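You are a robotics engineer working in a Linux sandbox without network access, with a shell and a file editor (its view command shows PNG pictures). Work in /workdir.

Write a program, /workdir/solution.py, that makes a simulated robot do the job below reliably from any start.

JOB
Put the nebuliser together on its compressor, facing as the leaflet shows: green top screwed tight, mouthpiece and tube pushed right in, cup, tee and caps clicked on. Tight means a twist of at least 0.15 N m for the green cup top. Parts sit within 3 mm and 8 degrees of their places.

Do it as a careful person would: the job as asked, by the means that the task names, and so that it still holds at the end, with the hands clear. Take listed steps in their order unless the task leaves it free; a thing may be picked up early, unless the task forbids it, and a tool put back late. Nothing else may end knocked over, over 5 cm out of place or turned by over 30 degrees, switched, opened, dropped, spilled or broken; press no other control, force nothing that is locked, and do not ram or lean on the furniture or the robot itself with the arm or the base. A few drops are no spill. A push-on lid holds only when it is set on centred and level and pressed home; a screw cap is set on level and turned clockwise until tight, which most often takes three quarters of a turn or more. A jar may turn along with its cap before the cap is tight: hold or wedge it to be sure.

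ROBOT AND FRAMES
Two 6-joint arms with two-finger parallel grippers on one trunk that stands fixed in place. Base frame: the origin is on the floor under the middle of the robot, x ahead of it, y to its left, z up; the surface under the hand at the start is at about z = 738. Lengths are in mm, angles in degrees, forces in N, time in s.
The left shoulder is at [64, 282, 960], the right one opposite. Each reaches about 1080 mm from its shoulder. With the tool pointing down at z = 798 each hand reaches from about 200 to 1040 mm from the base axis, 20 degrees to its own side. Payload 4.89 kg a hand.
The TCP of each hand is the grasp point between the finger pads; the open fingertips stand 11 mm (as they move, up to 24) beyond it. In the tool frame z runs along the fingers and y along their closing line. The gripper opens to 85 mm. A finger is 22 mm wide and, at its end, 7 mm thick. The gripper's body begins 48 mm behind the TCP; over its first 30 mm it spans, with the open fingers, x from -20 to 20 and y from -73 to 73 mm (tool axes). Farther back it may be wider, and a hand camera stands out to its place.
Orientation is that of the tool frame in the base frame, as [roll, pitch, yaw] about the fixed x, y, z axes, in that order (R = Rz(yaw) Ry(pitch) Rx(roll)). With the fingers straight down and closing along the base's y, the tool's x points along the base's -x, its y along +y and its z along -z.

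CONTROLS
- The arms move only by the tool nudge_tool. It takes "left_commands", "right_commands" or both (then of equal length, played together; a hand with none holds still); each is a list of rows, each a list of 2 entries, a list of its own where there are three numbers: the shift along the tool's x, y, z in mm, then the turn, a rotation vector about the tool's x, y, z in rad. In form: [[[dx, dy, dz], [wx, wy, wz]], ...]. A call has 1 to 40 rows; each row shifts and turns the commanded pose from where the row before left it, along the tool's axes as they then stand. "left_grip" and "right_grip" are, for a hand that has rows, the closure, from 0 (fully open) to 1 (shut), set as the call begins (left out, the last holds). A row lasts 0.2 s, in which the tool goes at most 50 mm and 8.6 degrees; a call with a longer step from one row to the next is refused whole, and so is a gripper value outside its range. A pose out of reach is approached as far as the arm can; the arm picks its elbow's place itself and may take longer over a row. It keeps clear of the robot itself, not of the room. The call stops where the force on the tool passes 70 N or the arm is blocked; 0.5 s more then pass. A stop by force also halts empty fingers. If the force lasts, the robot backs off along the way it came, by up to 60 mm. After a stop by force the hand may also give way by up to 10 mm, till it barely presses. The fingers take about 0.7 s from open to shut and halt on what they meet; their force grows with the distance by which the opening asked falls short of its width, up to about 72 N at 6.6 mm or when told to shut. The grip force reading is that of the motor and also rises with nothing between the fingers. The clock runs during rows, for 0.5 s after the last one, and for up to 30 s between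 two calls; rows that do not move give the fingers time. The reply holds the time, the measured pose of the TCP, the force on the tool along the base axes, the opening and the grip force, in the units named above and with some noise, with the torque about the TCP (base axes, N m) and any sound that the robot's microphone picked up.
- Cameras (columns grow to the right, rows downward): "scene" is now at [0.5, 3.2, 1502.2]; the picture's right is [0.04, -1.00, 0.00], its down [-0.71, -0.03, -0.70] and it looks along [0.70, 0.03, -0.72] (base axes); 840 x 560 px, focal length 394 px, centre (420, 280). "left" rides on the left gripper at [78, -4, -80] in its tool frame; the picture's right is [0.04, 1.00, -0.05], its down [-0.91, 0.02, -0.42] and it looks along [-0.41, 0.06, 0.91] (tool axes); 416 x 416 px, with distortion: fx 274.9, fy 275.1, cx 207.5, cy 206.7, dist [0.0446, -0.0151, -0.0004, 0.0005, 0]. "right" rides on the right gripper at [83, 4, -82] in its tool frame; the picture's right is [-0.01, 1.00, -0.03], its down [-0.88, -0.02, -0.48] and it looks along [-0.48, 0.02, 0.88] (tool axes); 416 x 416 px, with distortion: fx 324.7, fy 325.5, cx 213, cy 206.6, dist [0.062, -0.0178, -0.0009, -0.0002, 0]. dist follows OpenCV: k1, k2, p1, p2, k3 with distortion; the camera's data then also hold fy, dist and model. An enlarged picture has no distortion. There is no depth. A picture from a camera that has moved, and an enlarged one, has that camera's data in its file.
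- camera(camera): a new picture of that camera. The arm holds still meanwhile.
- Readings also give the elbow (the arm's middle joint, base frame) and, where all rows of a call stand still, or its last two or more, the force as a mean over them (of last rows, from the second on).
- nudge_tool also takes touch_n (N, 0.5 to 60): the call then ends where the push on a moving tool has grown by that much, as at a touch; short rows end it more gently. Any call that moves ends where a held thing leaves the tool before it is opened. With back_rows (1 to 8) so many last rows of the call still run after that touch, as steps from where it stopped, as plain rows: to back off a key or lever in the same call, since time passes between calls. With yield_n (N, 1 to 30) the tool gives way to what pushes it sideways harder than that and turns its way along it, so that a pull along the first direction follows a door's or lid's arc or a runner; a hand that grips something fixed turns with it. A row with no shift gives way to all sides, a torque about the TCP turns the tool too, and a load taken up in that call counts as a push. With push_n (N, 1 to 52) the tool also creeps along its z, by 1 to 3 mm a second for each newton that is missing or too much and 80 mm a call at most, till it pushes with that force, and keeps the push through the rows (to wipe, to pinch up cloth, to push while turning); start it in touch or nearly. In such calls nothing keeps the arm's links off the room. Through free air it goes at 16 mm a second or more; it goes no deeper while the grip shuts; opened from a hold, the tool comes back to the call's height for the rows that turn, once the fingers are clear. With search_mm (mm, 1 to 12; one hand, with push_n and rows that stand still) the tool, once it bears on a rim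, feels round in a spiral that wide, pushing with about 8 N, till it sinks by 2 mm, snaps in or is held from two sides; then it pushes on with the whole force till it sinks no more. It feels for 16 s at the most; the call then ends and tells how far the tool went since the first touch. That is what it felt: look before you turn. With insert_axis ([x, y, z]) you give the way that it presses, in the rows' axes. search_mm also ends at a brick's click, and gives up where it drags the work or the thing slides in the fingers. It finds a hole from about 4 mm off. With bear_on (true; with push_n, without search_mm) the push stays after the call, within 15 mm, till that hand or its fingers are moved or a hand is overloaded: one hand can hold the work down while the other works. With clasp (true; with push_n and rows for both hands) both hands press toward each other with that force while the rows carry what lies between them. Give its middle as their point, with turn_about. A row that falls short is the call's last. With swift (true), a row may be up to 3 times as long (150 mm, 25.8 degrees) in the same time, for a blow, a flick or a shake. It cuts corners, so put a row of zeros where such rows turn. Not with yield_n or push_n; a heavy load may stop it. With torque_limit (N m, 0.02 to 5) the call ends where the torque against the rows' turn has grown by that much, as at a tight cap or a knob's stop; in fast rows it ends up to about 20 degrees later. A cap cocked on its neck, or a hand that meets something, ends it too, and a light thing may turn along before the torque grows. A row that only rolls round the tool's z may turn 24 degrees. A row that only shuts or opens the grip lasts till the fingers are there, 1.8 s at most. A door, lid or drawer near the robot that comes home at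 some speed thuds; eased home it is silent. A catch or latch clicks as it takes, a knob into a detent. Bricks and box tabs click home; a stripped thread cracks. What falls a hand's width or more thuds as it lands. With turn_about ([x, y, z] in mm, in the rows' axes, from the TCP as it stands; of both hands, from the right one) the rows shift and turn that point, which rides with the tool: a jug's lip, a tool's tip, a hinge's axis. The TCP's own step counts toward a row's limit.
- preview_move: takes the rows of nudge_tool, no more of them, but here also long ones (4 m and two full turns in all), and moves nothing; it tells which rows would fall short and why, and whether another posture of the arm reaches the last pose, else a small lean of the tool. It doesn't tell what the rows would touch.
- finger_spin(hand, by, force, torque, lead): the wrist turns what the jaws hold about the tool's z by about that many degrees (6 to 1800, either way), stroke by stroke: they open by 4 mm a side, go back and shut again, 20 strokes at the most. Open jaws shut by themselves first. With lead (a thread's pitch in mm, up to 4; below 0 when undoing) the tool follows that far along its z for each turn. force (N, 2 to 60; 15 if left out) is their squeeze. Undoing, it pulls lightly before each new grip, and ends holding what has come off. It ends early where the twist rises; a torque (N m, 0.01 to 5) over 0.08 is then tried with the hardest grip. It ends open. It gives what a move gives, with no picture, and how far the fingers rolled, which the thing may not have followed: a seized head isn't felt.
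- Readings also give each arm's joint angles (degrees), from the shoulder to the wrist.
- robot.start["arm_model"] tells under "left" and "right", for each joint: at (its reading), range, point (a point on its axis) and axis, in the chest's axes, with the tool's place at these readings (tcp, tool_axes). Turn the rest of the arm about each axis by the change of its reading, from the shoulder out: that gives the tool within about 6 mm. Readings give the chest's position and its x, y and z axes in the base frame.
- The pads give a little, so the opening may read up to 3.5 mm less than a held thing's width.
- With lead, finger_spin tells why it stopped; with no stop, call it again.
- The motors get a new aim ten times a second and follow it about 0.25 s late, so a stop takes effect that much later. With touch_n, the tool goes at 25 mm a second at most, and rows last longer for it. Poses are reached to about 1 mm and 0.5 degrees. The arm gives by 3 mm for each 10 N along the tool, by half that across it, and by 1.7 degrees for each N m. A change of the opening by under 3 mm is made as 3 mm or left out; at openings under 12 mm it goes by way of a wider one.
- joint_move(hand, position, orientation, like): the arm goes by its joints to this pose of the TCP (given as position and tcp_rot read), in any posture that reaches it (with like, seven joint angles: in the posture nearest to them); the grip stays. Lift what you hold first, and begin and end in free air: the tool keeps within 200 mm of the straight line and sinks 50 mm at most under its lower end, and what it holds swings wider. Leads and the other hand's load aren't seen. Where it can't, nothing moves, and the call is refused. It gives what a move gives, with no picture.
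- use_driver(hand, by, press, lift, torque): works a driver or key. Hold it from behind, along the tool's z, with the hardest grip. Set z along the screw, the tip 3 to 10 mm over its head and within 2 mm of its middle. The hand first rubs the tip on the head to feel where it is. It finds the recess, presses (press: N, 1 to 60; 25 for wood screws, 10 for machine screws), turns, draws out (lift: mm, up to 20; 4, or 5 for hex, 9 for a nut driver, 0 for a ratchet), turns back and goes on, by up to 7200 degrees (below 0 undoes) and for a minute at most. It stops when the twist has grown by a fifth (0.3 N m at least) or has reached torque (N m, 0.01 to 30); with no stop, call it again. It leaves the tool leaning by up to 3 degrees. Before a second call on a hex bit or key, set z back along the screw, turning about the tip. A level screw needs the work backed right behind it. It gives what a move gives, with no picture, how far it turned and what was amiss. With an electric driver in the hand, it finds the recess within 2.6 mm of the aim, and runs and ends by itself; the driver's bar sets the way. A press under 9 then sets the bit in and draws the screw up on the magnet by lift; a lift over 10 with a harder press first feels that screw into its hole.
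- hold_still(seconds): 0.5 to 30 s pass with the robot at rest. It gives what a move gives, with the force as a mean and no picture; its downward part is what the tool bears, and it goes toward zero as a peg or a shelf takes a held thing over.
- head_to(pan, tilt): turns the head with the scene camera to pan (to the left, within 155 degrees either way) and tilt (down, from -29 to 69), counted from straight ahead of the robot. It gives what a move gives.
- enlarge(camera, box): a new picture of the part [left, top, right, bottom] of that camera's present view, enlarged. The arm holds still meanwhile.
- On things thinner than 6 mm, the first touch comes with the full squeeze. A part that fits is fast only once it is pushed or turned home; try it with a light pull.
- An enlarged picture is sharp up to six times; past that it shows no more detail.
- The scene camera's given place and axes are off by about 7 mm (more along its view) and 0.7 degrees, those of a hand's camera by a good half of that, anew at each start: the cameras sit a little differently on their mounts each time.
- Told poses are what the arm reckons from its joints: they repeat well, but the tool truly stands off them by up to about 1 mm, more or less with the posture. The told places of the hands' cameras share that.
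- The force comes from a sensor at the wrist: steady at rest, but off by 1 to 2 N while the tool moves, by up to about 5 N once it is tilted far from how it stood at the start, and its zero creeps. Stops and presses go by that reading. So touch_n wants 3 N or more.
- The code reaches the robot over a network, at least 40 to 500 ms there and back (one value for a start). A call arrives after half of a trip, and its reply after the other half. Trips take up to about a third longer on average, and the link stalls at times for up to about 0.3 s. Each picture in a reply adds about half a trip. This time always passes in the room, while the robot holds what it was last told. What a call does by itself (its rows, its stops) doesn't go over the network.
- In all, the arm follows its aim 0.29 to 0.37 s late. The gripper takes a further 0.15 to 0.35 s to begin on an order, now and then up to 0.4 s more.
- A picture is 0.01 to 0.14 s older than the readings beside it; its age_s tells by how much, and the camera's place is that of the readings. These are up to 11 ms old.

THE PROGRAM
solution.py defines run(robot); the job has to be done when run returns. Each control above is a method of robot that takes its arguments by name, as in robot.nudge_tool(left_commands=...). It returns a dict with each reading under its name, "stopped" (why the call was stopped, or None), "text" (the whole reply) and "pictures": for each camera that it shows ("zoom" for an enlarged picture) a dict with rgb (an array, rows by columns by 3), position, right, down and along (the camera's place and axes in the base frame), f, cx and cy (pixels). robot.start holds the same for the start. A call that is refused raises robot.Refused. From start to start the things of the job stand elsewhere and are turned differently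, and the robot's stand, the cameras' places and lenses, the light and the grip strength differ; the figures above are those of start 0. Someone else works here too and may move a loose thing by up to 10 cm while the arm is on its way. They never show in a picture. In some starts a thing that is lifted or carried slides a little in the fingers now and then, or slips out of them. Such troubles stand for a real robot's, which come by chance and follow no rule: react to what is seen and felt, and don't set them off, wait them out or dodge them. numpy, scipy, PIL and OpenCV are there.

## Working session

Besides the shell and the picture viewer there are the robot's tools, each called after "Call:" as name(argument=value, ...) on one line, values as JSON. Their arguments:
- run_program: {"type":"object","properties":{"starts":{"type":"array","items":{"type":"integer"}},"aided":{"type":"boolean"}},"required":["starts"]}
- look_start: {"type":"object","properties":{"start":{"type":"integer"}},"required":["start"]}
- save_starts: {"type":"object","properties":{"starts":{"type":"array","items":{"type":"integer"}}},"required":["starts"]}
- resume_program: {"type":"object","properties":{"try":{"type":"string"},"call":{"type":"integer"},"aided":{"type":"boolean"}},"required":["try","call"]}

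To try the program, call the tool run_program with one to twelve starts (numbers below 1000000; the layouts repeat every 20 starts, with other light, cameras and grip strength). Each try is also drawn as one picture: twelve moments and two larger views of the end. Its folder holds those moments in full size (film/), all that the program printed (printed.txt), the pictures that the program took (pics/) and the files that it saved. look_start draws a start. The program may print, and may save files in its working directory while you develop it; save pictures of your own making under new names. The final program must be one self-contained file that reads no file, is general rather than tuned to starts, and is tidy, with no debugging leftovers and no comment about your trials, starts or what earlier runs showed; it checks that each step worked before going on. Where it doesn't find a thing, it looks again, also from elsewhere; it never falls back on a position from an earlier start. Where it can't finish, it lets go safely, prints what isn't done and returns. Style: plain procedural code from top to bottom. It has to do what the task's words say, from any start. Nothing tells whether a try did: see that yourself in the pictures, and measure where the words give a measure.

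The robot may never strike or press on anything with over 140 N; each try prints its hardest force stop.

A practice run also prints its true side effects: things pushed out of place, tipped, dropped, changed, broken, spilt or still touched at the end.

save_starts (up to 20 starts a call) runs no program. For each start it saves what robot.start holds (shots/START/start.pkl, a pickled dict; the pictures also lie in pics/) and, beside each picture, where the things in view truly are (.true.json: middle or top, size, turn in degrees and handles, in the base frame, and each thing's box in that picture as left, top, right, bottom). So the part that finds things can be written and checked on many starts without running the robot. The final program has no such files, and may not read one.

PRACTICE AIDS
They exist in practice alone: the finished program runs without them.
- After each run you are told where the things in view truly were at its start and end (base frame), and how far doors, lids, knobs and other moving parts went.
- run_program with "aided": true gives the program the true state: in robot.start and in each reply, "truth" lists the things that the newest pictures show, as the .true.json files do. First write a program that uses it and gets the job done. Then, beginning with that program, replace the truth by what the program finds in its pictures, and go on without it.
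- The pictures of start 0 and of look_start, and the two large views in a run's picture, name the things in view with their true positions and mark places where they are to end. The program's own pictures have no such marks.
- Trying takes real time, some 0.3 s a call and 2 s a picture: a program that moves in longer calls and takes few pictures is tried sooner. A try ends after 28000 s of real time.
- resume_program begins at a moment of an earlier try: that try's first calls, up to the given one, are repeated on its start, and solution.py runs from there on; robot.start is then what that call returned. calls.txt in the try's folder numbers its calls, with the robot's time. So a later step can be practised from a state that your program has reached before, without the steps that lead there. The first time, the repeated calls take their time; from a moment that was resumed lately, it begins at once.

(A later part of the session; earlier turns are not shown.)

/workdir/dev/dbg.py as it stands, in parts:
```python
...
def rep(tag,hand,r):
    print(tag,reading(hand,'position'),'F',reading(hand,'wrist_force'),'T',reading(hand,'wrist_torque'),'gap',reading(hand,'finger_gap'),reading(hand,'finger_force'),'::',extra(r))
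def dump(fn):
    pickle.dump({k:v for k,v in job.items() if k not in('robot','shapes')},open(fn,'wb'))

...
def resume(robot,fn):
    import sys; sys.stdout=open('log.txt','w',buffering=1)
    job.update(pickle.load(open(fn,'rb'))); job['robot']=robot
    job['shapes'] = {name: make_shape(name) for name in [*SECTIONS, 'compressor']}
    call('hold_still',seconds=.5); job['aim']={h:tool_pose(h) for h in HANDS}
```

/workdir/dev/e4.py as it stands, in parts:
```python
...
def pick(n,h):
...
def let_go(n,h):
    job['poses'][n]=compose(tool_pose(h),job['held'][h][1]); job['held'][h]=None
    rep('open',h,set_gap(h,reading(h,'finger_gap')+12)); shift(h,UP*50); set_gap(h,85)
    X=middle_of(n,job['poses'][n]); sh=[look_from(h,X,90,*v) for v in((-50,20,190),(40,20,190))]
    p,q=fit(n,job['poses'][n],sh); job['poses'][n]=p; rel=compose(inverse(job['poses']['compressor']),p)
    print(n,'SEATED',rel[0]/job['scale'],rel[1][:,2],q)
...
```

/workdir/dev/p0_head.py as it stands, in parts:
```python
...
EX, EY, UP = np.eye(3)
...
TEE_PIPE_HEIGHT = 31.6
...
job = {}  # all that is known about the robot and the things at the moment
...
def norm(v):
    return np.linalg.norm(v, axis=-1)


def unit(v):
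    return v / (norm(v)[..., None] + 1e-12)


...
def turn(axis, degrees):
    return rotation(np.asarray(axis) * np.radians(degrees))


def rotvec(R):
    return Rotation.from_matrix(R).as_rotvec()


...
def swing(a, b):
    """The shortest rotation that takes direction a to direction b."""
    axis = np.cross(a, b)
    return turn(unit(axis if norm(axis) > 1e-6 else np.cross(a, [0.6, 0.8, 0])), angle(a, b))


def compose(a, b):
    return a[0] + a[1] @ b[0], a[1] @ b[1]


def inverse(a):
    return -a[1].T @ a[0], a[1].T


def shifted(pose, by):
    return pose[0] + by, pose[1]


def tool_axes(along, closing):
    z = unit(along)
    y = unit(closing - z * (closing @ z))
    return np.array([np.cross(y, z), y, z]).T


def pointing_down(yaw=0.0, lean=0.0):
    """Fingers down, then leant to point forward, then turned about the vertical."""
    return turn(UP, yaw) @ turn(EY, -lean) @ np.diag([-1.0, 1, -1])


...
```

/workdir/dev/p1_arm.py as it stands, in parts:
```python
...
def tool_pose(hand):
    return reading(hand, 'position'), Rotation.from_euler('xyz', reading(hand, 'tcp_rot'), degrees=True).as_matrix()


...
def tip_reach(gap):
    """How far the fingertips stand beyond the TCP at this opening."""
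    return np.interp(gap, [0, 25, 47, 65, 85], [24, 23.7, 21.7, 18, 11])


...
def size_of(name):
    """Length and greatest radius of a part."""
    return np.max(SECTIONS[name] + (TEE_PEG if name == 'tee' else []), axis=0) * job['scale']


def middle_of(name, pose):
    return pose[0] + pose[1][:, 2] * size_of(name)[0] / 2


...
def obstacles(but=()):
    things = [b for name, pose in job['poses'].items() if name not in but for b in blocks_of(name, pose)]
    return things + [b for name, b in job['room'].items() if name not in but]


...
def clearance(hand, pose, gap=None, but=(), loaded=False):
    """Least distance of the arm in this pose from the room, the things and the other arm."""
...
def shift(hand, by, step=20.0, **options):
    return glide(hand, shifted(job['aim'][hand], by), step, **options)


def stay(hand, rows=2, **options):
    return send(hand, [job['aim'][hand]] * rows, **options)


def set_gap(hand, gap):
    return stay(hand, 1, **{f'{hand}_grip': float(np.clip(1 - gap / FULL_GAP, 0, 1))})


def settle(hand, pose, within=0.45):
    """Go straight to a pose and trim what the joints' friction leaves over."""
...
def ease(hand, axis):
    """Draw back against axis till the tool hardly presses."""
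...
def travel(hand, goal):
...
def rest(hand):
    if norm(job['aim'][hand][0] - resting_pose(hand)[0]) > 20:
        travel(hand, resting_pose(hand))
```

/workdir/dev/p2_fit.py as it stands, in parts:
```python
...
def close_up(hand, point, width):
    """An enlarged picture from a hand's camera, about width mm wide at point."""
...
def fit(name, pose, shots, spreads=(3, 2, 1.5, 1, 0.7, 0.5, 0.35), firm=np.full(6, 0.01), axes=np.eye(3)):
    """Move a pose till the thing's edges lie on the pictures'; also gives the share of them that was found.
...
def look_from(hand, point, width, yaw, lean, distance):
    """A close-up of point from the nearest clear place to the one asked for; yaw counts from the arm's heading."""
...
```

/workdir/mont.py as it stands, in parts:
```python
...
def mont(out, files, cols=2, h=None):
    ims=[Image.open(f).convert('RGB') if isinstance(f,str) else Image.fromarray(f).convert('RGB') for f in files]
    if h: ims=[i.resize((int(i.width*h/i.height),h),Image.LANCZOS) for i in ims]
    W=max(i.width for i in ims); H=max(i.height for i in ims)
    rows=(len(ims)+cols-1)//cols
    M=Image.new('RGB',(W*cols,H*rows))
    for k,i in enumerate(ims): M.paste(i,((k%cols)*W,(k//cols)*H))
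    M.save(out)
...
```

```bash
cd /workdir; cat runs/012*/log.txt | cut -c1-230 ;tail -1 runs/012*/calls.txt; ls runs
```

```text
grip [670.1 -20.7 895.7] F [-0.4 -0.4  0.4] T [ 0.07 -0.11  0.03] gap 50.5 50.2 :: 
turn [670.1 -20.7 895.4] F [-1.7  0.3  8.2] T [0.12 0.02 0.02] gap 50.5 50.1 :: 
[-179.8, -0.2, -119.8]
turn [670.1 -20.6 895.2] F [-1.8  0.8  8.3] T [0.06 0.01 0.03] gap 50.5 50.9 :: 
[-179.9, -0.2, -149.8]
turn [670.2 -20.6 895. ] F [-2.   0.8  8. ] T [ 0.05 -0.02  0.04] gap 50.5 51.2 :: 
[-179.9, -0.1, -179.4]
turn [670.2 -20.5 894.8] F [-2.6  0.8  8. ] T [ 0.06 -0.07  0.04] gap 50.5 50.6 :: 
[-179.9, -0.1, 150.5]
turn [670.3 -20.5 894.5] F [-1.9  0.8  8. ] T [0.05 0.02 0.02] gap 50.5 51.0 :: 
[-179.9, -0.1, 120.3]
turn [670.2 -20.3 893.9] F [-1.9  0.9  8. ] T [ 0.06 -0.01  0.04] gap 50.5 50.5 :: 
[-179.9, 0.0, 90.2]
turn [670.3 -20.3 893.7] F [-2.   0.9  8. ] T [ 0.06 -0.01  0.03] gap 50.5 50.9 :: 
[-179.9, 0.0, 60.5]
turn [670.3 -20.3 893.4] F [-1.4  0.5  6.4] T [ 0.26 -0.03  0.04] gap 50.5 50.8 :: 
[180.0, 0.0, 30.3]
grip [670.1 -20.5 893.9] F [-0.7 -0.1  0.3] T [ 0.   -0.14  0.  ] gap 50.5 50.8 :: 
turn [670.1 -20.4 893.6] F [-2.2  0.7  8.4] T [ 0.1  -0.02  0.03] gap 50.5 50.9 :: 
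[-179.8, 0.1, -119.7]
turn [670.3 -20.5 893.3] F [-1.8  0.8  6.6] T [ 0.04 -0.04  0.03] gap 50.5 50.4 :: 
[-179.8, 0.1, -149.7]
turn [670.3 -20.5 893.1] F [-2.2  1.   7.9] T [ 0.05 -0.01  0.04] gap 50.5 50.5 :: 
[-179.9, 0.2, -179.7]
turn [670.3 -20.4 892.8] F [-2.2  0.7  8.1] T [ 0.06 -0.01  0.18] gap 50.5 51.2 :: 
[-179.9, 0.2, 150.4]
turn [670.7 -20.6 892.9] F [ 0.9 -0.6  0.7] T [-0.09 -0.08 -0.14] gap 50.5 50.7 :: stopped in row 4 (left hand): the torque grew by the amount asked; the commanded pose is now the measured one
[-179.8, 0.3, 144.2]
hold [670.7 -20.6 892.9] F [ 1.3 -1.4  0.2] T [-0.04 -0.09 -0.15] gap 50.5 51.1 :: 
[('nebuliser compressor', [646.0, -8.0, 791.0], 143.0), ('nebuliser cup', [670.0, -20.0, 854.0], -82.0), ('green cup top', [670.0, -20.0, 890.0], -125.0)]
more [670.7 -20.6 892.9] F [-0.4 -0.3  0.5] T [-0.01 -0.06  0.18] gap 50.5 50.1 :: 
[-179.8, 0.3, 143.7]
more [670.7 -20.6 892.9] F [-0.6 -0.4  0.3] T [ 0.02 -0.06  0.64] gap 50.5 51.5 :: 
[-179.8, 0.3, 142.9]
more [670.7 -20.7 892.9] F [-0.7 -0.8  0.4] T [ 0.03 -0.07  1.27] gap 50.5 51.0 :: 
[-179.8, 0.3, 142.6]
more [670.7 -20.7 892.9] F [-0.7 -0.7  0.4] T [ 0.03 -0.04  1.18] gap 50.5 50.9 :: 
[-179.8, 0.3, 140.9]
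[('nebuliser compressor', [646.0, -8.0, 791.0], 143.0), ('nebuliser cup', [670.0, -20.0, 854.0], -82.0), ('green cup top', [670.0, -20.0, 890.0], -127.0)]
open [670.7 -20.7 892.9] F [-0.8 -0.2  0.3] T [ 0.02 -0.11  0.  ] gap 62.4 0.1 :: 
top SEATED [-0.33  0.06 48.3 ] [0. 0. 1.] 0.7943540481450434
264 361.0 s enlarge
002_start0
003_start1
004_start2
005_start2
006_start2
007_start2
008_start2
009_start2
010_start2
011_start2
012_start2
```

```bash
cd /workdir
cat > dev/e6.py <<'E'
def grab(n,h,g,w,sq=6):
    set_gap(h,min(w+14,85)); travel(h,shifted(g,UP*60)); settle(h,g)
    X=middle_of(n,job['poses'][n])
    print('last look',fit(n,job['poses'][n],[close_up(h,X,110)],spreads=(1,.5,.35))[1])
    rep('grip',h,set_gap(h,w-sq))
    job['held'][h]=(n,compose(inverse(tool_pose(h)),job['poses'].pop(n)))
    shift(h,UP*50); stay(h,1)
    pose=compose(tool_pose(h),job['held'][h][1]); sh=close_up(h,middle_of(n,pose),110)
    p2,q=fit(n,pose,[sh],spreads=(1.5,1,.7,.5,.35,.3)); ih=compose(inverse(tool_pose(h)),p2)
    print(' in hand',job['held'][h][1][0],ih[0],np.degrees(rotvec(ih[1]@job['held'][h][1][1].T)),q)
    job['held'][h]=(n,ih)
def see(n,h,flips,w):
    X=middle_of(n,job['poses'][n]); set_gap(h,85)
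    sh=[look_from(h,X,w,*v) for v in((-50,0,190),(40,0,190))]
    res=[fit(n,(X-(job['poses'][n][1]@F)[:,2]*size_of(n)[0]/2,job['poses'][n][1]@F),sh) for F in flips]
    print(n,[r[1] for r in res]); job['poses'][n]=max(res,key=lambda r:r[1])[0]
def insert(n,h,seat,axis,rim,forces):
    g=compose(seat,inverse(job['held'][h][1])); print('seat tcp',g[0])
    travel(h,shifted(g,-axis*(rim+35))); settle(h,shifted(g,-axis*(rim+3)))
    close_up(h,seat[0],90); rep('above',h,stay(h,3))
    r=shift(h,axis*(rim+8),2,touch_n=4); rep('touch',h,r)
    for f in forces:
        r=shift(h,axis*f,1); rep('short %.1f'%((g[0]-tool_pose(h)[0])@axis),h,r)
        if 'snap' in r['text'] or (g[0]-tool_pose(h)[0])@axis<-3: break
    ease(h,axis); close_up(h,seat[0],90)
def run(robot):
    resume(robot,'/workdir/runs/012_start2/job.pkl'); h='left'; s=job['scale']; C=job['poses']['compressor']
    see('tee',h,[np.eye(3),turn(EX,-202)],100)
    P,R=job['poses']['tee']; c=P+R[:,2]*TEE_PIPE_HEIGHT*s; w=62.2*s
    z=unit(-R[:,2]-UP); print('z',z)
    d=(c[2]-job['table']-1.5-11*np.hypot(z[0],z[1]))/-z[2]; print('d',d)
    g=max([(c+z*(d-tip_reach(w)),tool_axes(z,R[:,0]*k)) for k in(1,-1)],key=lambda g:clearance(h,g,85,but=('tee','table'))+g[1][2,0]*10)
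    grab('tee',h,g,w)
    up=(np.array([520,230,job['table']]),swing(R[:,2],UP)@R); g=compose(up,inverse(job['held'][h][1]))
    travel(h,shifted(g,UP*50)); settle(h,shifted(g,UP*4)); rep('down',h,shift(h,-UP*8,1,touch_n=3)); print(g[0]); ease(h,-UP); let_go('tee',h)
    P,R=job['poses']['tee']; w=28.6*s
    g=max([(P+UP*(8*s+tip_reach(w)),tool_axes(-UP,R[:,1]*k)) for k in(1,-1)],key=lambda g:-g[1][0,0])
    grab('tee',h,g,w)
    seats=[compose(C,(UP*69*s,turn(UP,a))) for a in(0,180)]
    seat=max(seats,key=lambda p:-compose(p,inverse(job['held'][h][1]))[1][0,0])
    insert('tee',h,seat,-UP,19,[2]*8); let_go('tee',h)
    pick('cap',h); insert('cap',h,(C[0]+UP*118.5*s,pointing_down()@job['held'][h][1][1]),-UP,10,[2]*8); let_go('cap',h)
    rest(h); h='right'
    dump('job1.pkl'); print(job['readings']['time_s'])
    for n,k,at in(('mouthpiece',-1,32),('tube',1,36)):
        see(n,h,[np.eye(3),turn(EX,180)],100 if k<0 else 160)
        P,R=job['poses'][n]; w=26.4*s; c=P+R[:,2]*at*s
        g=max([(c+UP*(tip_reach(w)-(3 if k<0 else 9)),tool_axes(-UP,np.cross(UP,R[:,2])*j)) for j in(1,-1)],key=lambda g:-g[1][0,0])
        grab(n,h,g,w)
        T=job['poses']['tee']; a=unit(T[1][:,0]*[1,1,0])*np.sign(T[1][:,0]@C[1][:,0])*k
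        R=compose(tool_pose(h),job['held'][h][1])[1]; R=swing(R[:,2],R[:,2]*[1,1,0])@R
        seat=(T[0]+UP*TEE_PIPE_HEIGHT*s+a*13.6*s,swing(R[:,2],a)@R)
        insert(n,h,seat,-a,19,[1.5]*12); let_go(n,h)
E
cat dev/p0_head.py dev/p1_arm.py dev/p2_fit.py dev/dbg.py dev/e4.py dev/e6.py > solution.py
```

```text
(no output)
```

Call:
resume_program(try="012_start2", call=263, aided=true)

```text
start 2: the program crashed; ended at 391 s after 20 calls; force stops 0; side effects: none; picture: runs/013_start2/film.png
truly, at the start (base frame, mm): nebuliser compressor middle [647.0, -8.0, 791.0], turned 143.0 degrees; felt filter middle [587.0, -193.0, 754.0], turned -42.0 degrees; blue jet baffle middle [506.0, 406.0, 767.0], turned -29.0 degrees; mouthpiece middle [708.0, -248.0, 762.0], turned -95.0 degrees; ribbed tube middle [860.0, -153.0, 757.0], turned 153.0 degrees; filter cover middle [879.0, 35.0, 756.0], turned -10.0 degrees; nebuliser cup middle [527.0, 139.0, 769.0], turned -82.0 degrees; green cup top middle [541.0, 256.0, 763.0], turned 28.0 degrees; white tee piece middle [661.0, 212.0, 758.0], turned -58.0 degrees; orange valve cap middle [859.0, 242.0, 749.0], turned -177.0 degrees; drying rack middle [736.0, -282.0, 751.0], turned -95.0 degrees
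truly, at the end (base frame, mm): nebuliser compressor middle [646.0, -8.0, 791.0], turned 143.0 degrees; mouthpiece middle [708.0, -248.0, 762.0], turned -95.0 degrees; ribbed tube middle [860.0, -153.0, 757.0], turned 153.0 degrees; filter cover middle [572.0, 1.0, 831.0], turned -11.0 degrees; nebuliser cup middle [670.0, -20.0, 854.0], turned -82.0 degrees; green cup top middle [670.0, -20.0, 890.0], turned -127.0 degrees; white tee piece middle [445.0, 195.0, 758.0], turned -50.0 degrees; orange valve cap middle [859.0, 242.0, 749.0], turned -177.0 degrees
Traceback (most recent call last):
  File "solution.py", line 737, in run
    travel(h,shifted(g,UP*50)); settle(h,shifted(g,UP*4)); rep('down',h,shift(h,-UP*8,1,touch_n=3)); print(g[0]); ease(h,-UP); let_go('tee',h)
    ~~~~~~^^^^^^^^^^^^^^^^^^^^
  File "solution.py", line 362, in travel
    raise Setback(f"the {hand} hand was stopped: {reply['stopped']}")
<run_path>.Setback: the left hand was stopped: stopped in row 13 (left hand): the held thing left the tool; the commanded pose is now the measured one
```

```bash
cd /workdir; cat runs/013*/log.txt | sed 's/ T \[[^]]*\]//' | cut -c1-140 ;tail -1 runs/013*/calls.txt
```

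```text
tee [np.float64(0.7932522190356229), np.float64(0.34372619118004033)]
z [ 0.65  0.41 -0.64]
d 7.006259605725544
last look 0.8147833307661171
grip [651.8 206.8 764.2] F [-1.3 -0.2  1.1] gap 66.7 50.9 :: 
 in hand [25.93  0.23 31.96] [25.61 -0.24 32.22] [0.32 0.1  0.02] 0.7882453020842636
283 390.7 s nudge_tool
```

Call:
resume_program(try="012_start2", call=263, aided=true)

```text
start 2: the program ran to its end; ended at 629 s after 208 calls; force stops 0; side effects: none; picture: runs/014_start2/film.png
truly, at the start (base frame, mm): nebuliser compressor middle [647.0, -8.0, 791.0], turned 143.0 degrees; felt filter middle [587.0, -193.0, 754.0], turned -42.0 degrees; blue jet baffle middle [506.0, 406.0, 767.0], turned -29.0 degrees; mouthpiece middle [708.0, -248.0, 762.0], turned -95.0 degrees; ribbed tube middle [860.0, -153.0, 757.0], turned 153.0 degrees; filter cover middle [879.0, 35.0, 756.0], turned -10.0 degrees; nebuliser cup middle [527.0, 139.0, 769.0], turned -82.0 degrees; green cup top middle [541.0, 256.0, 763.0], turned 28.0 degrees; white tee piece middle [661.0, 212.0, 758.0], turned -58.0 degrees; orange valve cap middle [859.0, 242.0, 749.0], turned -177.0 degrees; drying rack middle [736.0, -282.0, 751.0], turned -95.0 degrees
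truly, at the end (base frame, mm): nebuliser compressor middle [647.0, -8.0, 791.0], turned 143.0 degrees; mouthpiece middle [711.0, -52.0, 927.0], turned 142.0 degrees; ribbed tube middle [607.0, 30.0, 925.0], turned 141.0 degrees; filter cover middle [572.0, 1.0, 831.0], turned -11.0 degrees; nebuliser cup middle [670.0, -21.0, 854.0], turned -82.0 degrees; green cup top middle [670.0, -20.0, 890.0], turned -127.0 degrees; white tee piece middle [671.0, -21.0, 926.0], turned -38.0 degrees; orange valve cap middle [671.0, -21.0, 956.0], turned -176.0 degrees; drying rack middle [737.0, -282.0, 751.0], turned -95.0 degrees; nebuliser leaflet middle [1006.0, 26.0, 873.0], turned -87.0 degrees
```

```bash
cd /workdir; cat runs/014*/log.txt | sed 's/ T \[[^]]*\]//' | cut -c1-120 ;tail -1 runs/014*/calls.txt
```

```text
tee [np.float64(0.7932742688460472), np.float64(0.3563437113534859)]
z [ 0.65  0.41 -0.64]
d 7.307029442707407
last look 0.8176687318821088
grip [651.5 206.6 763.6] F [-0.7  0.2  1.3] gap 66.7 50.4 :: 
 in hand [26.81  0.06 31.79] [26.51  0.03 31.79] [0.21 0.2  0.16] 0.7883002450164073
down [525.4 234.4 783.4] F [-0.9 -0.2 -0.4] gap 66.7 50.6 :: stopped in row 7 (left hand): the force on the tool changed
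[526.42 234.28 783.67]
open [525.4 234.4 783.4] F [-1.1 -0.4 -0.8] gap 79.2 0.0 :: 
tee SEATED [ 251.71 -101.96  -70.33] [0. 0. 1.] 0.7661818240902936
last look 0.7544857660065987
grip [519.6 230.6 774.5] F [-0.8 -0.4  0.6] gap 31.4 50.7 :: 
 in hand [-0.34  0.02 31.84] [-0.31  0.24 32.72] [-0.42 -0.06 -0.34] 0.7423080866392013
seat tcp [670.14 -20.07 925.33]
above [670.5 -20.  947.2] F [-0.7 -0.4  0.3] gap 31.4 50.5 :: 
touch [670.6 -20.3 921.5] F [-0.5 -0.4  1.6] gap 31.4 50.7 :: 
OFF left 3 [ 0.64 -0.22  2.97] [-0.11 -0.58  0.24] [25.5, 39.3, 0.0, 69.4, 108.8, 89.8, -11.9] 
short -3.9 [670.6 -20.4 921.4] F [-0.4 -0.5  4.8] gap 31.4 50.3 :: 
OFF left 1 [ 0.    0.   -2.68] [-0.08  0.06 -0.  ] [25.4, 39.2, 0.0, 69.5, 108.8, 89.7, -11.9] 
open [670.6 -20.4 921.6] F [-0.4 -0.4  0.3] gap 43.6 0.1 :: 
tee SEATED [-0.49 -0.06 70.48] [0. 0. 1.] 0.7740353363989022
cap fit [859.   241.93 742.84] 0.7905312665732652
last look 0.8097318288477967
grip [859.4 242.  769.3] F [-0.4 -0.2  0.7] gap 24.1 41.4 :: 
 in hand [ 0.44 -0.03 26.45] [-0.97  0.3  29.09] [ 0.01  0.   -1.  ] 0.7893298141625579
seat tcp [670.78 -20.21 972.35]
above [670.9 -19.9 985.1] F [-0.5 -0.1  0.4] gap 24.1 41.6 :: 
touch [670.9 -20.1 981.4] F [-0.6 -0.4  0.4] gap 24.1 41.0 :: stopped in row 5 (left hand): the force on the tool change
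short 7.3 [670.7 -20.  979.6] F [-0.8 -0.3  0.3] gap 24.1 40.7 :: 
short 5.2 [671.  -20.  977.5] F [-0.7 -0.2  0.6] gap 24.1 41.5 :: 
short 3.5 [670.9 -20.  975.8] F [-1.  -0.5  2.5] gap 24.1 40.9 :: 
short 3.4 [670.9 -20.2 975.7] F [-1.3 -0.4  6.9] gap 24.1 41.7 :: 
short 3.4 [671.1 -20.4 975.7] F [-1.5  0.1 10.3] gap 24.1 41.6 :: 
OFF left 3 [ 0.6 -0.3  4. ] [-0.  -0.1  0. ] [25.6, 37.3, 0.0, 64.5, 102.0, 90.2, 25.5] 
short 3.4 [671.5 -20.5 975.7] F [-1.7 -0.2 14.4] gap 24.1 41.0 :: 
OFF left 3 [ 0.2 -0.1  6. ] [-0.1 -0.3 -0. ] [25.6, 37.2, 0.0, 64.9, 102.4, 90.1, 25.4] 
short 3.4 [671.1 -20.3 975.7] F [-0.4 -0.8 17.7] gap 24.1 41.2 :: 
OFF left 3 [ 0.3 -0.2  7.9] [-0.1 -0.3 -0. ] [25.6, 37.2, 0.0, 64.9, 102.5, 90.2, 25.4] 
short 3.3 [671.2 -20.4 975.6] F [-0.7 -0.8 21.2] gap 24.1 41.5 :: 
OFF left 1 [ 0.3   0.   -2.57] [0.1 0.1 0. ] [25.6, 37.4, 0.0, 64.3, 101.6, 90.2, 25.5] 
open [671.1 -20.3 976. ] F [-0.9 -0.6  0.2] gap 36.0 0.6 :: 
cap SEATED [ -0.04  -0.15 121.62] [-0.01  0.    1.  ] 0.7953003432484402
504.1
mouthpiece [np.float64(0.47246923183180317), np.float64(0.7913633123084727)]
last look 0.7528683761766602
grip [ 707.8 -248.3  783.9] F [-0.8 -0.3  3.1] gap 29.7 51.1 :: 
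 in hand [34.6  -0.03 22.46] [33.73 -0.36 24.43] [ 0.58 -0.81 -0.13] 0.7303310891460282
seat tcp [710.01 -50.24 951.42]
above [727.6 -63.6 951.8] F [ 0.1 -0.4  0. ] gap 29.7 51.0 :: 
touch [718.8 -56.4 951.1] F [-1.3  0.4 -0.8] gap 29.7 50.8 :: stopped in row 8 (right hand): the force on the tool chang
short 10.1 [718.3 -56.  951. ] F [ 0.5 -1.2 -0.4] gap 29.7 50.1 :: 
short 9.7 [717.9 -55.9 951.6] F [ 1.9 -2.5  0.4] gap 29.7 50.7 :: 
short 8.6 [716.9 -55.4 952.2] F [ 2.7 -2.8  0.8] gap 29.7 51.2 :: 
short 7.6 [716.2 -54.7 952. ] F [ 3.7 -3.5  1.3] gap 29.7 50.8 :: 
short 7.0 [715.8 -54.2 952.2] F [ 4.1 -3.5  1.1] gap 29.7 51.0 :: 
short 5.8 [714.8 -53.6 952.1] F [ 4.  -3.3  1.1] gap 29.7 50.5 :: 
short 4.5 [713.9 -52.6 952.2] F [ 4.5 -3.6  1.6] gap 29.7 50.5 :: 
short 2.9 [712.6 -51.7 952.5] F [ 4.7 -4.6  1.2] gap 29.7 51.2 :: 
short 1.4 [711.2 -51.  952.4] F [ 4.9 -4.2  1.1] gap 29.7 50.6 :: 
short 0.1 [710.2 -50.1 952.5] F [ 5.3 -3.8  1.5] gap 29.7 50.8 :: 
short -0.8 [709.4 -49.8 952.5] F [ 6.  -4.1  1.6] gap 29.7 51.3 :: 
short -0.9 [709.2 -49.8 952.6] F [ 8.3 -5.   1.3] gap 29.7 50.5 :: 
open [709.1 -49.  951.7] F [-0.4 -0.2 -0.6] gap 41.9 0.0 :: 
mouthpiece SEATED [-14.38  -0.53 102.09] [-1.   -0.01 -0.05] 0.5846723662221874
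tube [np.float64(0.7360472500060358), np.float64(0.544321061774392)]
last look 0.7685336617310737
grip [ 881.4 -163.3  770.8] F [-0.1 -0.9 -0.6] gap 28.7 41.1 :: 
 in hand [-38.92  -0.72  13.89] [-38.9    0.33  14.11] [-0.01  0.19 -0.64] 0.7232995752779856
seat tcp [628.17  12.01 942.17]
OFF right 37 [ 1.    1.8  -2.37] [-0.22  0.21 -0.31] [30.6, 31.8, 0.0, 78.9, 110.7, 90.2, 68.8] 
above [611.   25.6 942.6] F [ 0.  -0.3 -1.1] gap 28.1 39.1 :: 
touch [616.3  20.8 942.9] F [-0.1 -1.1 -0.7] gap 28.1 39.1 :: stopped in row 7 (right hand): the force on the tool chang
short 14.6 [616.4  20.6 942.2] F [-2.5  0.5  0.1] gap 28.1 39.4 :: 
short 14.1 [616.8  20.3 942.7] F [-2.8  1.   0. ] gap 28.1 39.3 :: 
short 13.0 [617.9  20.  942.2] F [-3.9  2.1  1.2] gap 28.1 39.4 :: 
short 11.9 [618.8  19.3 942.7] F [-5.3  2.8  1.5] gap 28.1 39.2 :: 
short 11.1 [619.3  18.6 942.8] F [-5.7  4.5  1.6] gap 28.1 39.5 :: 
short 9.8 [620.4  17.9 942.7] F [-7.5  5.1  1.9] gap 28.1 39.7 :: 
short 8.7 [621.4  17.5 942.8] F [-8.1  5.4  1.8] gap 28.1 40.0 :: 
short 7.5 [622.2  16.6 942.8] F [-8.1  5.6  1.8] gap 28.1 39.8 :: 
OFF right 2 [-1.96  1.76  0.2 ] [0.26 0.17 0.2 ] [26.6, 32.8, 0.0, 77.0, 109.8, 89.4, 64.7] 
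short 6.2 [623.2  15.7 942.9] F [-7.8  6.8  1.9] gap 28.1 39.5 :: 
OFF right 2 [-2.25  2.17  0.4 ] [0.19 0.24 0.1 ] [26.6, 32.8, 0.0, 76.9, 109.6, 89.4, 64.7] 
short 5.2 [624.1  15.2 943.1] F [-8.9  6.   1.5] gap 28.1 39.9 :: 
OFF right 2 [-2.54  1.97  0.4 ] [0.25 0.31 0.1 ] [26.5, 32.9, 0.0, 76.8, 109.6, 89.4, 64.5] 
short 3.8 [625.   14.1 943.1] F [-9.1  6.8  1.4] gap 28.1 39.7 :: 
OFF right 2 [-2.34  1.98  0.3 ] [0.25 0.31 0.1 ] [26.3, 32.9, 0.0, 76.7, 109.5, 89.4, 64.4] 
short 2.1 [626.4  13.2 943. ] F [-9.3  6.7  1.8] gap 28.1 39.8 :: 
open [626.2  13.2 941.7] F [-0.4 -0.2 -1.2] gap 39.6 0.1 :: 
tube SEATED [ 17.15  -0.17 102.28] [ 1.   -0.01 -0.03] 0.7064288771485069
471 629.3 s enlarge
```

```bash
cd /workdir
cat > /tmp/c.py <<'E'
import pickle, numpy as np, cv2,sys,json
np.set_printoptions(precision=2,suppress=True,linewidth=170)
def P(p,X):
    q=(np.array(X)-p['position'])@np.array([p['right'],p['down'],p['along']]).T; return q[...,:2]/q[...,2:]*p['f']+[p['cx'],p['cy']]
def B(p,u,z):
    d=(u[0]-p['cx'])/p['f']*p['right']+(u[1]-p['cy'])/p['f']*p['down']+p['along']; return p['position']+d*(z-p['position'][2])/d[2]
def feat(c): return np.stack([c.mean(-1),c[...,0]-c[...,1],c[...,2]-c[...,1]],-1)
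D={}
for s in range(20):
    d=pickle.load(open(f'shots/{s}/start.pkl','rb'))
    for c,p in d['pictures'].items():
        F=feat(np.log(cv2.GaussianBlur(p['rgb'].astype('f4'),(0,0),.6)+20))
        for t in json.load(open(f'shots/{s}/pics/000_{c}.true.json'))['things']:
            l,u,r,b=t['box']
            if min(l,u)<14 or r>F.shape[1]-14 or (c!='scene' and b>270): continue
            bg=np.median(np.vstack([F[u-12:b+12,l-12:l-3].reshape(-1,3),F[u-12:b+12,r+3:r+12].reshape(-1,3)]),0)
            x=(F[u:b+1,l:r+1]-bg).reshape(-1,3); m=np.linalg.norm(x[:,1:],axis=1)*2+np.maximum(x[:,0],0)
            D.setdefault((t['name'],c=='scene'),[]).append(np.median(x[m>=np.percentile(m,65)],0)); D.setdefault(('table',c=='scene'),[]).append(bg)
for k in sorted(D): print(k,len(D[k]),*np.percentile(D[k],[5,50,95],axis=0).T)
p=pickle.load(open('shots/0/start.pkl','rb'))['pictures']['scene']
print('floor',B(p,(235,505),0),B(p,(290,402),0),'table',B(p,(142,377),738),B(p,(272,180),738),B(p,(729,433),738))
for z in(950,1000,1050): print(z,B(p,(361,121),z),B(p,(515,128),z))
print(B(p,(361,229),748),B(p,(503,234),748))
for z in(1100,1200,1300): print('rail',z,B(p,(0,203),z),B(p,(240,42),z),B(p,(540,55),z))
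E
python3 /tmp/c.py
python3 - <<'E'
import pickle,numpy as np,cv2,sys
sys.path.insert(0,'/workdir'); from mont import mont
from PIL import Image
import json
ims=[]
for s in range(20):
    p=pickle.load(open(f'/workdir/shots/{s}/start.pkl','rb'))['pictures']['scene']
    t=[t for t in json.load(open(f'/workdir/shots/{s}/pics/000_scene.true.json'))['things'] if 'compr' in t['name']][0]['box']
    x=(t[0]+t[2])//2; y=t[1]
    ims.append(np.array(Image.fromarray(p['rgb'][y-75:y+0,x-25:x+75]).resize((200,150),Image.LANCZOS)))
mont('/tmp/a.png',ims,7)
E
```

```text
Traceback (most recent call last):
  File "/tmp/c.py", line 14, in <module>
    l,u,r,b=t['box']
            ~^^^^^^^
KeyError: 'box'
```

View /tmp/a.png

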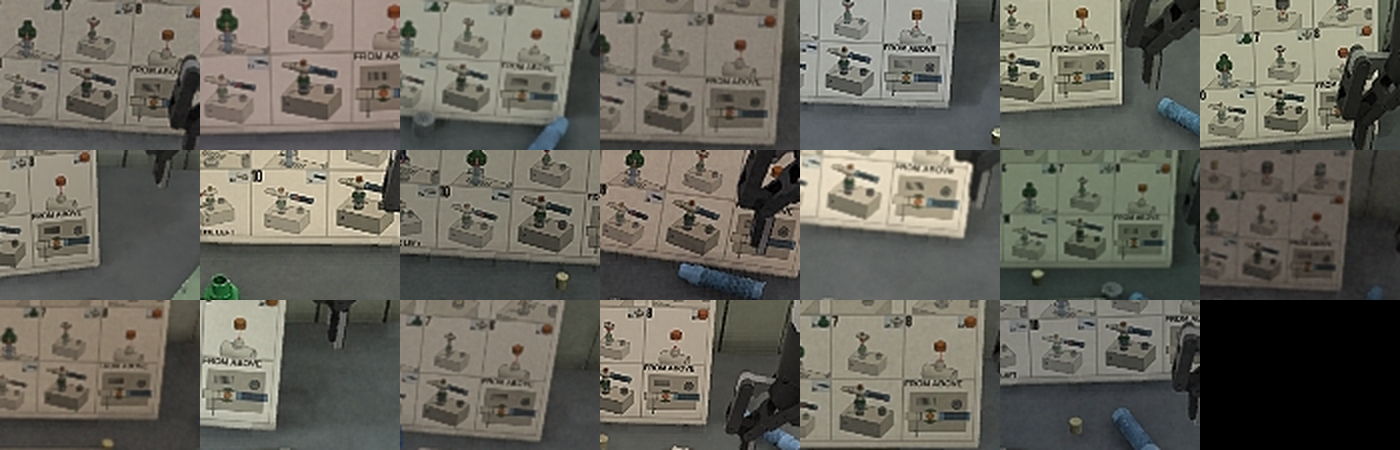

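```bash
cd /workdir && ls dev && cat dev/p0_head.py
```

```text
dbg.py
e1.py
e2.py
e3.py
e4.py
e5.py
e6.py
f3.py
fitdims.py
lib0.py
p0_head.py
p1_arm.py
p2_fit.py
par.pkl
par2.pkl
par3.pkl
"""Put the nebuliser together on its compressor, in the leaflet's order.

Lengths are in mm and angles in degrees. A pose is a pair (position, rotation matrix).
"""
import cv2
import numpy as np
from scipy import ndimage
from scipy.spatial.transform import Rotation

HANDS = ('left', 'right')
SIDE = {'left': 1, 'right': -1}
OTHER = {'left': 'right', 'right': 'left'}
EX, EY, UP = np.eye(3)
FULL_GAP = 85.2

# Sections (height, radius) of the round parts at scale 1, from the end that goes on first.
SECTIONS = {
    'filter': [(0, 0), (0, 7.7), (1.1, 8.8), (19.3, 8.8), (20.4, 7.7), (20.4, 0)],
    'cover': [(0, 13.2), (0, 16.1), (23.2, 16.1), (24.2, 15.1), (24.2, 0), (21, 0), (21, 13.2)],
    'cup': [(0, 5.5), (0, 16.4), (12.4, 16.4), (12.4, 19.5), (48.6, 19.5), (48.6, 16.6), (16.2, 16.6),
            (16.2, 3.9), (37.4, 3.9), (37.4, 0), (12, 0), (12, 5.5)],
    'baffle': [(0, 4.4), (0, 11.6), (2.2, 11.6), (2.2, 7.15), (22.6, 7.15), (22.6, 6.6), (42.7, 6.6),
               (44.6, 4.7), (44.6, 0), (22, 0), (22, 4.4)],
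    'top': [(0, 20), (0, 23.3), (12.9, 23.3), (12.9, 15.4), (20.7, 15.4), (20.7, 10.7), (37.2, 10.7),
            (37.9, 10), (37.9, 8.2), (9.5, 8.2), (9.5, 20)],
    'tee': [(0, 13), (0, 14.4), (17.6, 14.4), (17.6, 13.6), (24, 13.4), (24, 0), (17, 0), (17, 11), (2, 11)],
    'cap': [(0, 8.3), (0, 11.2), (11.3, 11.2), (12.6, 9.9), (12.6, 0), (9, 0), (9, 8.3)],
    'mouthpiece': [(0, 8.6), (0, 9.9), (0.8, 10.7), (17.6, 10.7), (17.6, 13.2), (29.5, 13.2), (48, 14.2),
                   (66.3, 13.6), (66.3, 11.9), (29.5, 8.6)],
    'tube': [(0, 8.8), (0, 9.9), (0.8, 10.7), (17.4, 10.7), (17.4, 13.2), (31.1, 13.2), (31.1, 12.9),
             (105, 12.9), (105, 13.2), (116.8, 13.2), (116.8, 11.5)],
}
TEE_PEG = [(41, 0), (41, 10.7), (49.5, 10.7), (49.5, 7.8), (57.3, 7.8), (58.3, 6.8), (58.3, 0)]
TEE_PIPE = [(-31.1, 13), (-31.1, 14.15), (31.1, 14.15), (31.1, 13), (29, 11), (-29, 11)]
TEE_PIPE_HEIGHT = 31.6
BILL = ([29.5, 48, 66.3], [1, 0.62, 0.45])  # how the mouthpiece flattens along its length

# The compressor's origin is on its top under the air spigot, with x toward the filter's end.
SPIGOT = [(0, 0), (0, 18.4), (7.8, 18.4), (7.8, 4.7), (18.8, 4.7), (19.8, 3.7), (19.8, 0)]
SOCKET = [(0, 9.2), (0, 12.5), (9.4, 12.5), (9.4, 10.4), (8.2, 9.2)]
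SOCKET_AT = np.array([84.75, 39.0, 0])
VENTS = [(-42.5 + 7.8 * i, 1.4, 36.1, 61.4) for i in range(8)]  # x, half width, y from, y to
CASE_MIDDLE = np.array([26.0, 13.0, -35.0])
CASE_HALF = np.array([92.6, 63.4, 35.0])

job = {}  # all that is known about the robot and the things at the moment


class Setback(Exception):
    """A step didn't work as meant."""


# ---------------------------------------------------------------- geometry

def norm(v):
    return np.linalg.norm(v, axis=-1)


def unit(v):
    return v / (norm(v)[..., None] + 1e-12)


def rotation(vector):
    return Rotation.from_rotvec(vector).as_matrix()


def turn(axis, degrees):
    return rotation(np.asarray(axis) * np.radians(degrees))


def rotvec(R):
    return Rotation.from_matrix(R).as_rotvec()


def angle(a, b):
    return np.degrees(np.arctan2(norm(np.cross(a, b)), np.dot(a, b)))


def swing(a, b):
    """The shortest rotation that takes direction a to direction b."""
    axis = np.cross(a, b)
    return turn(unit(axis if norm(axis) > 1e-6 else np.cross(a, [0.6, 0.8, 0])), angle(a, b))


def compose(a, b):
    return a[0] + a[1] @ b[0], a[1] @ b[1]


def inverse(a):
    return -a[1].T @ a[0], a[1].T


def shifted(pose, by):
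    return pose[0] + by, pose[1]


def tool_axes(along, closing):
    z = unit(along)
    y = unit(closing - z * (closing @ z))
    return np.array([np.cross(y, z), y, z]).T


def pointing_down(yaw=0.0, lean=0.0):
    """Fingers down, then leant to point forward, then turned about the vertical."""
    return turn(UP, yaw) @ turn(EY, -lean) @ np.diag([-1.0, 1, -1])


def block(middle, axes, half, radius=0.0):
    """A box, with its edges along z rounded outward by radius."""
    return np.asarray(middle, float), axes, np.asarray(half, float), radius


def block_distance(solid, points):
    middle, axes, half, radius = solid
    q = np.abs((points - middle) @ axes) - half
    side = norm(np.maximum(q[..., :2], 0)) + np.minimum(q[..., :2].max(-1), 0) - radius
    return np.hypot(np.maximum(side, 0), np.maximum(q[..., 2], 0)) + np.minimum(np.maximum(side, q[..., 2]), 0)
```

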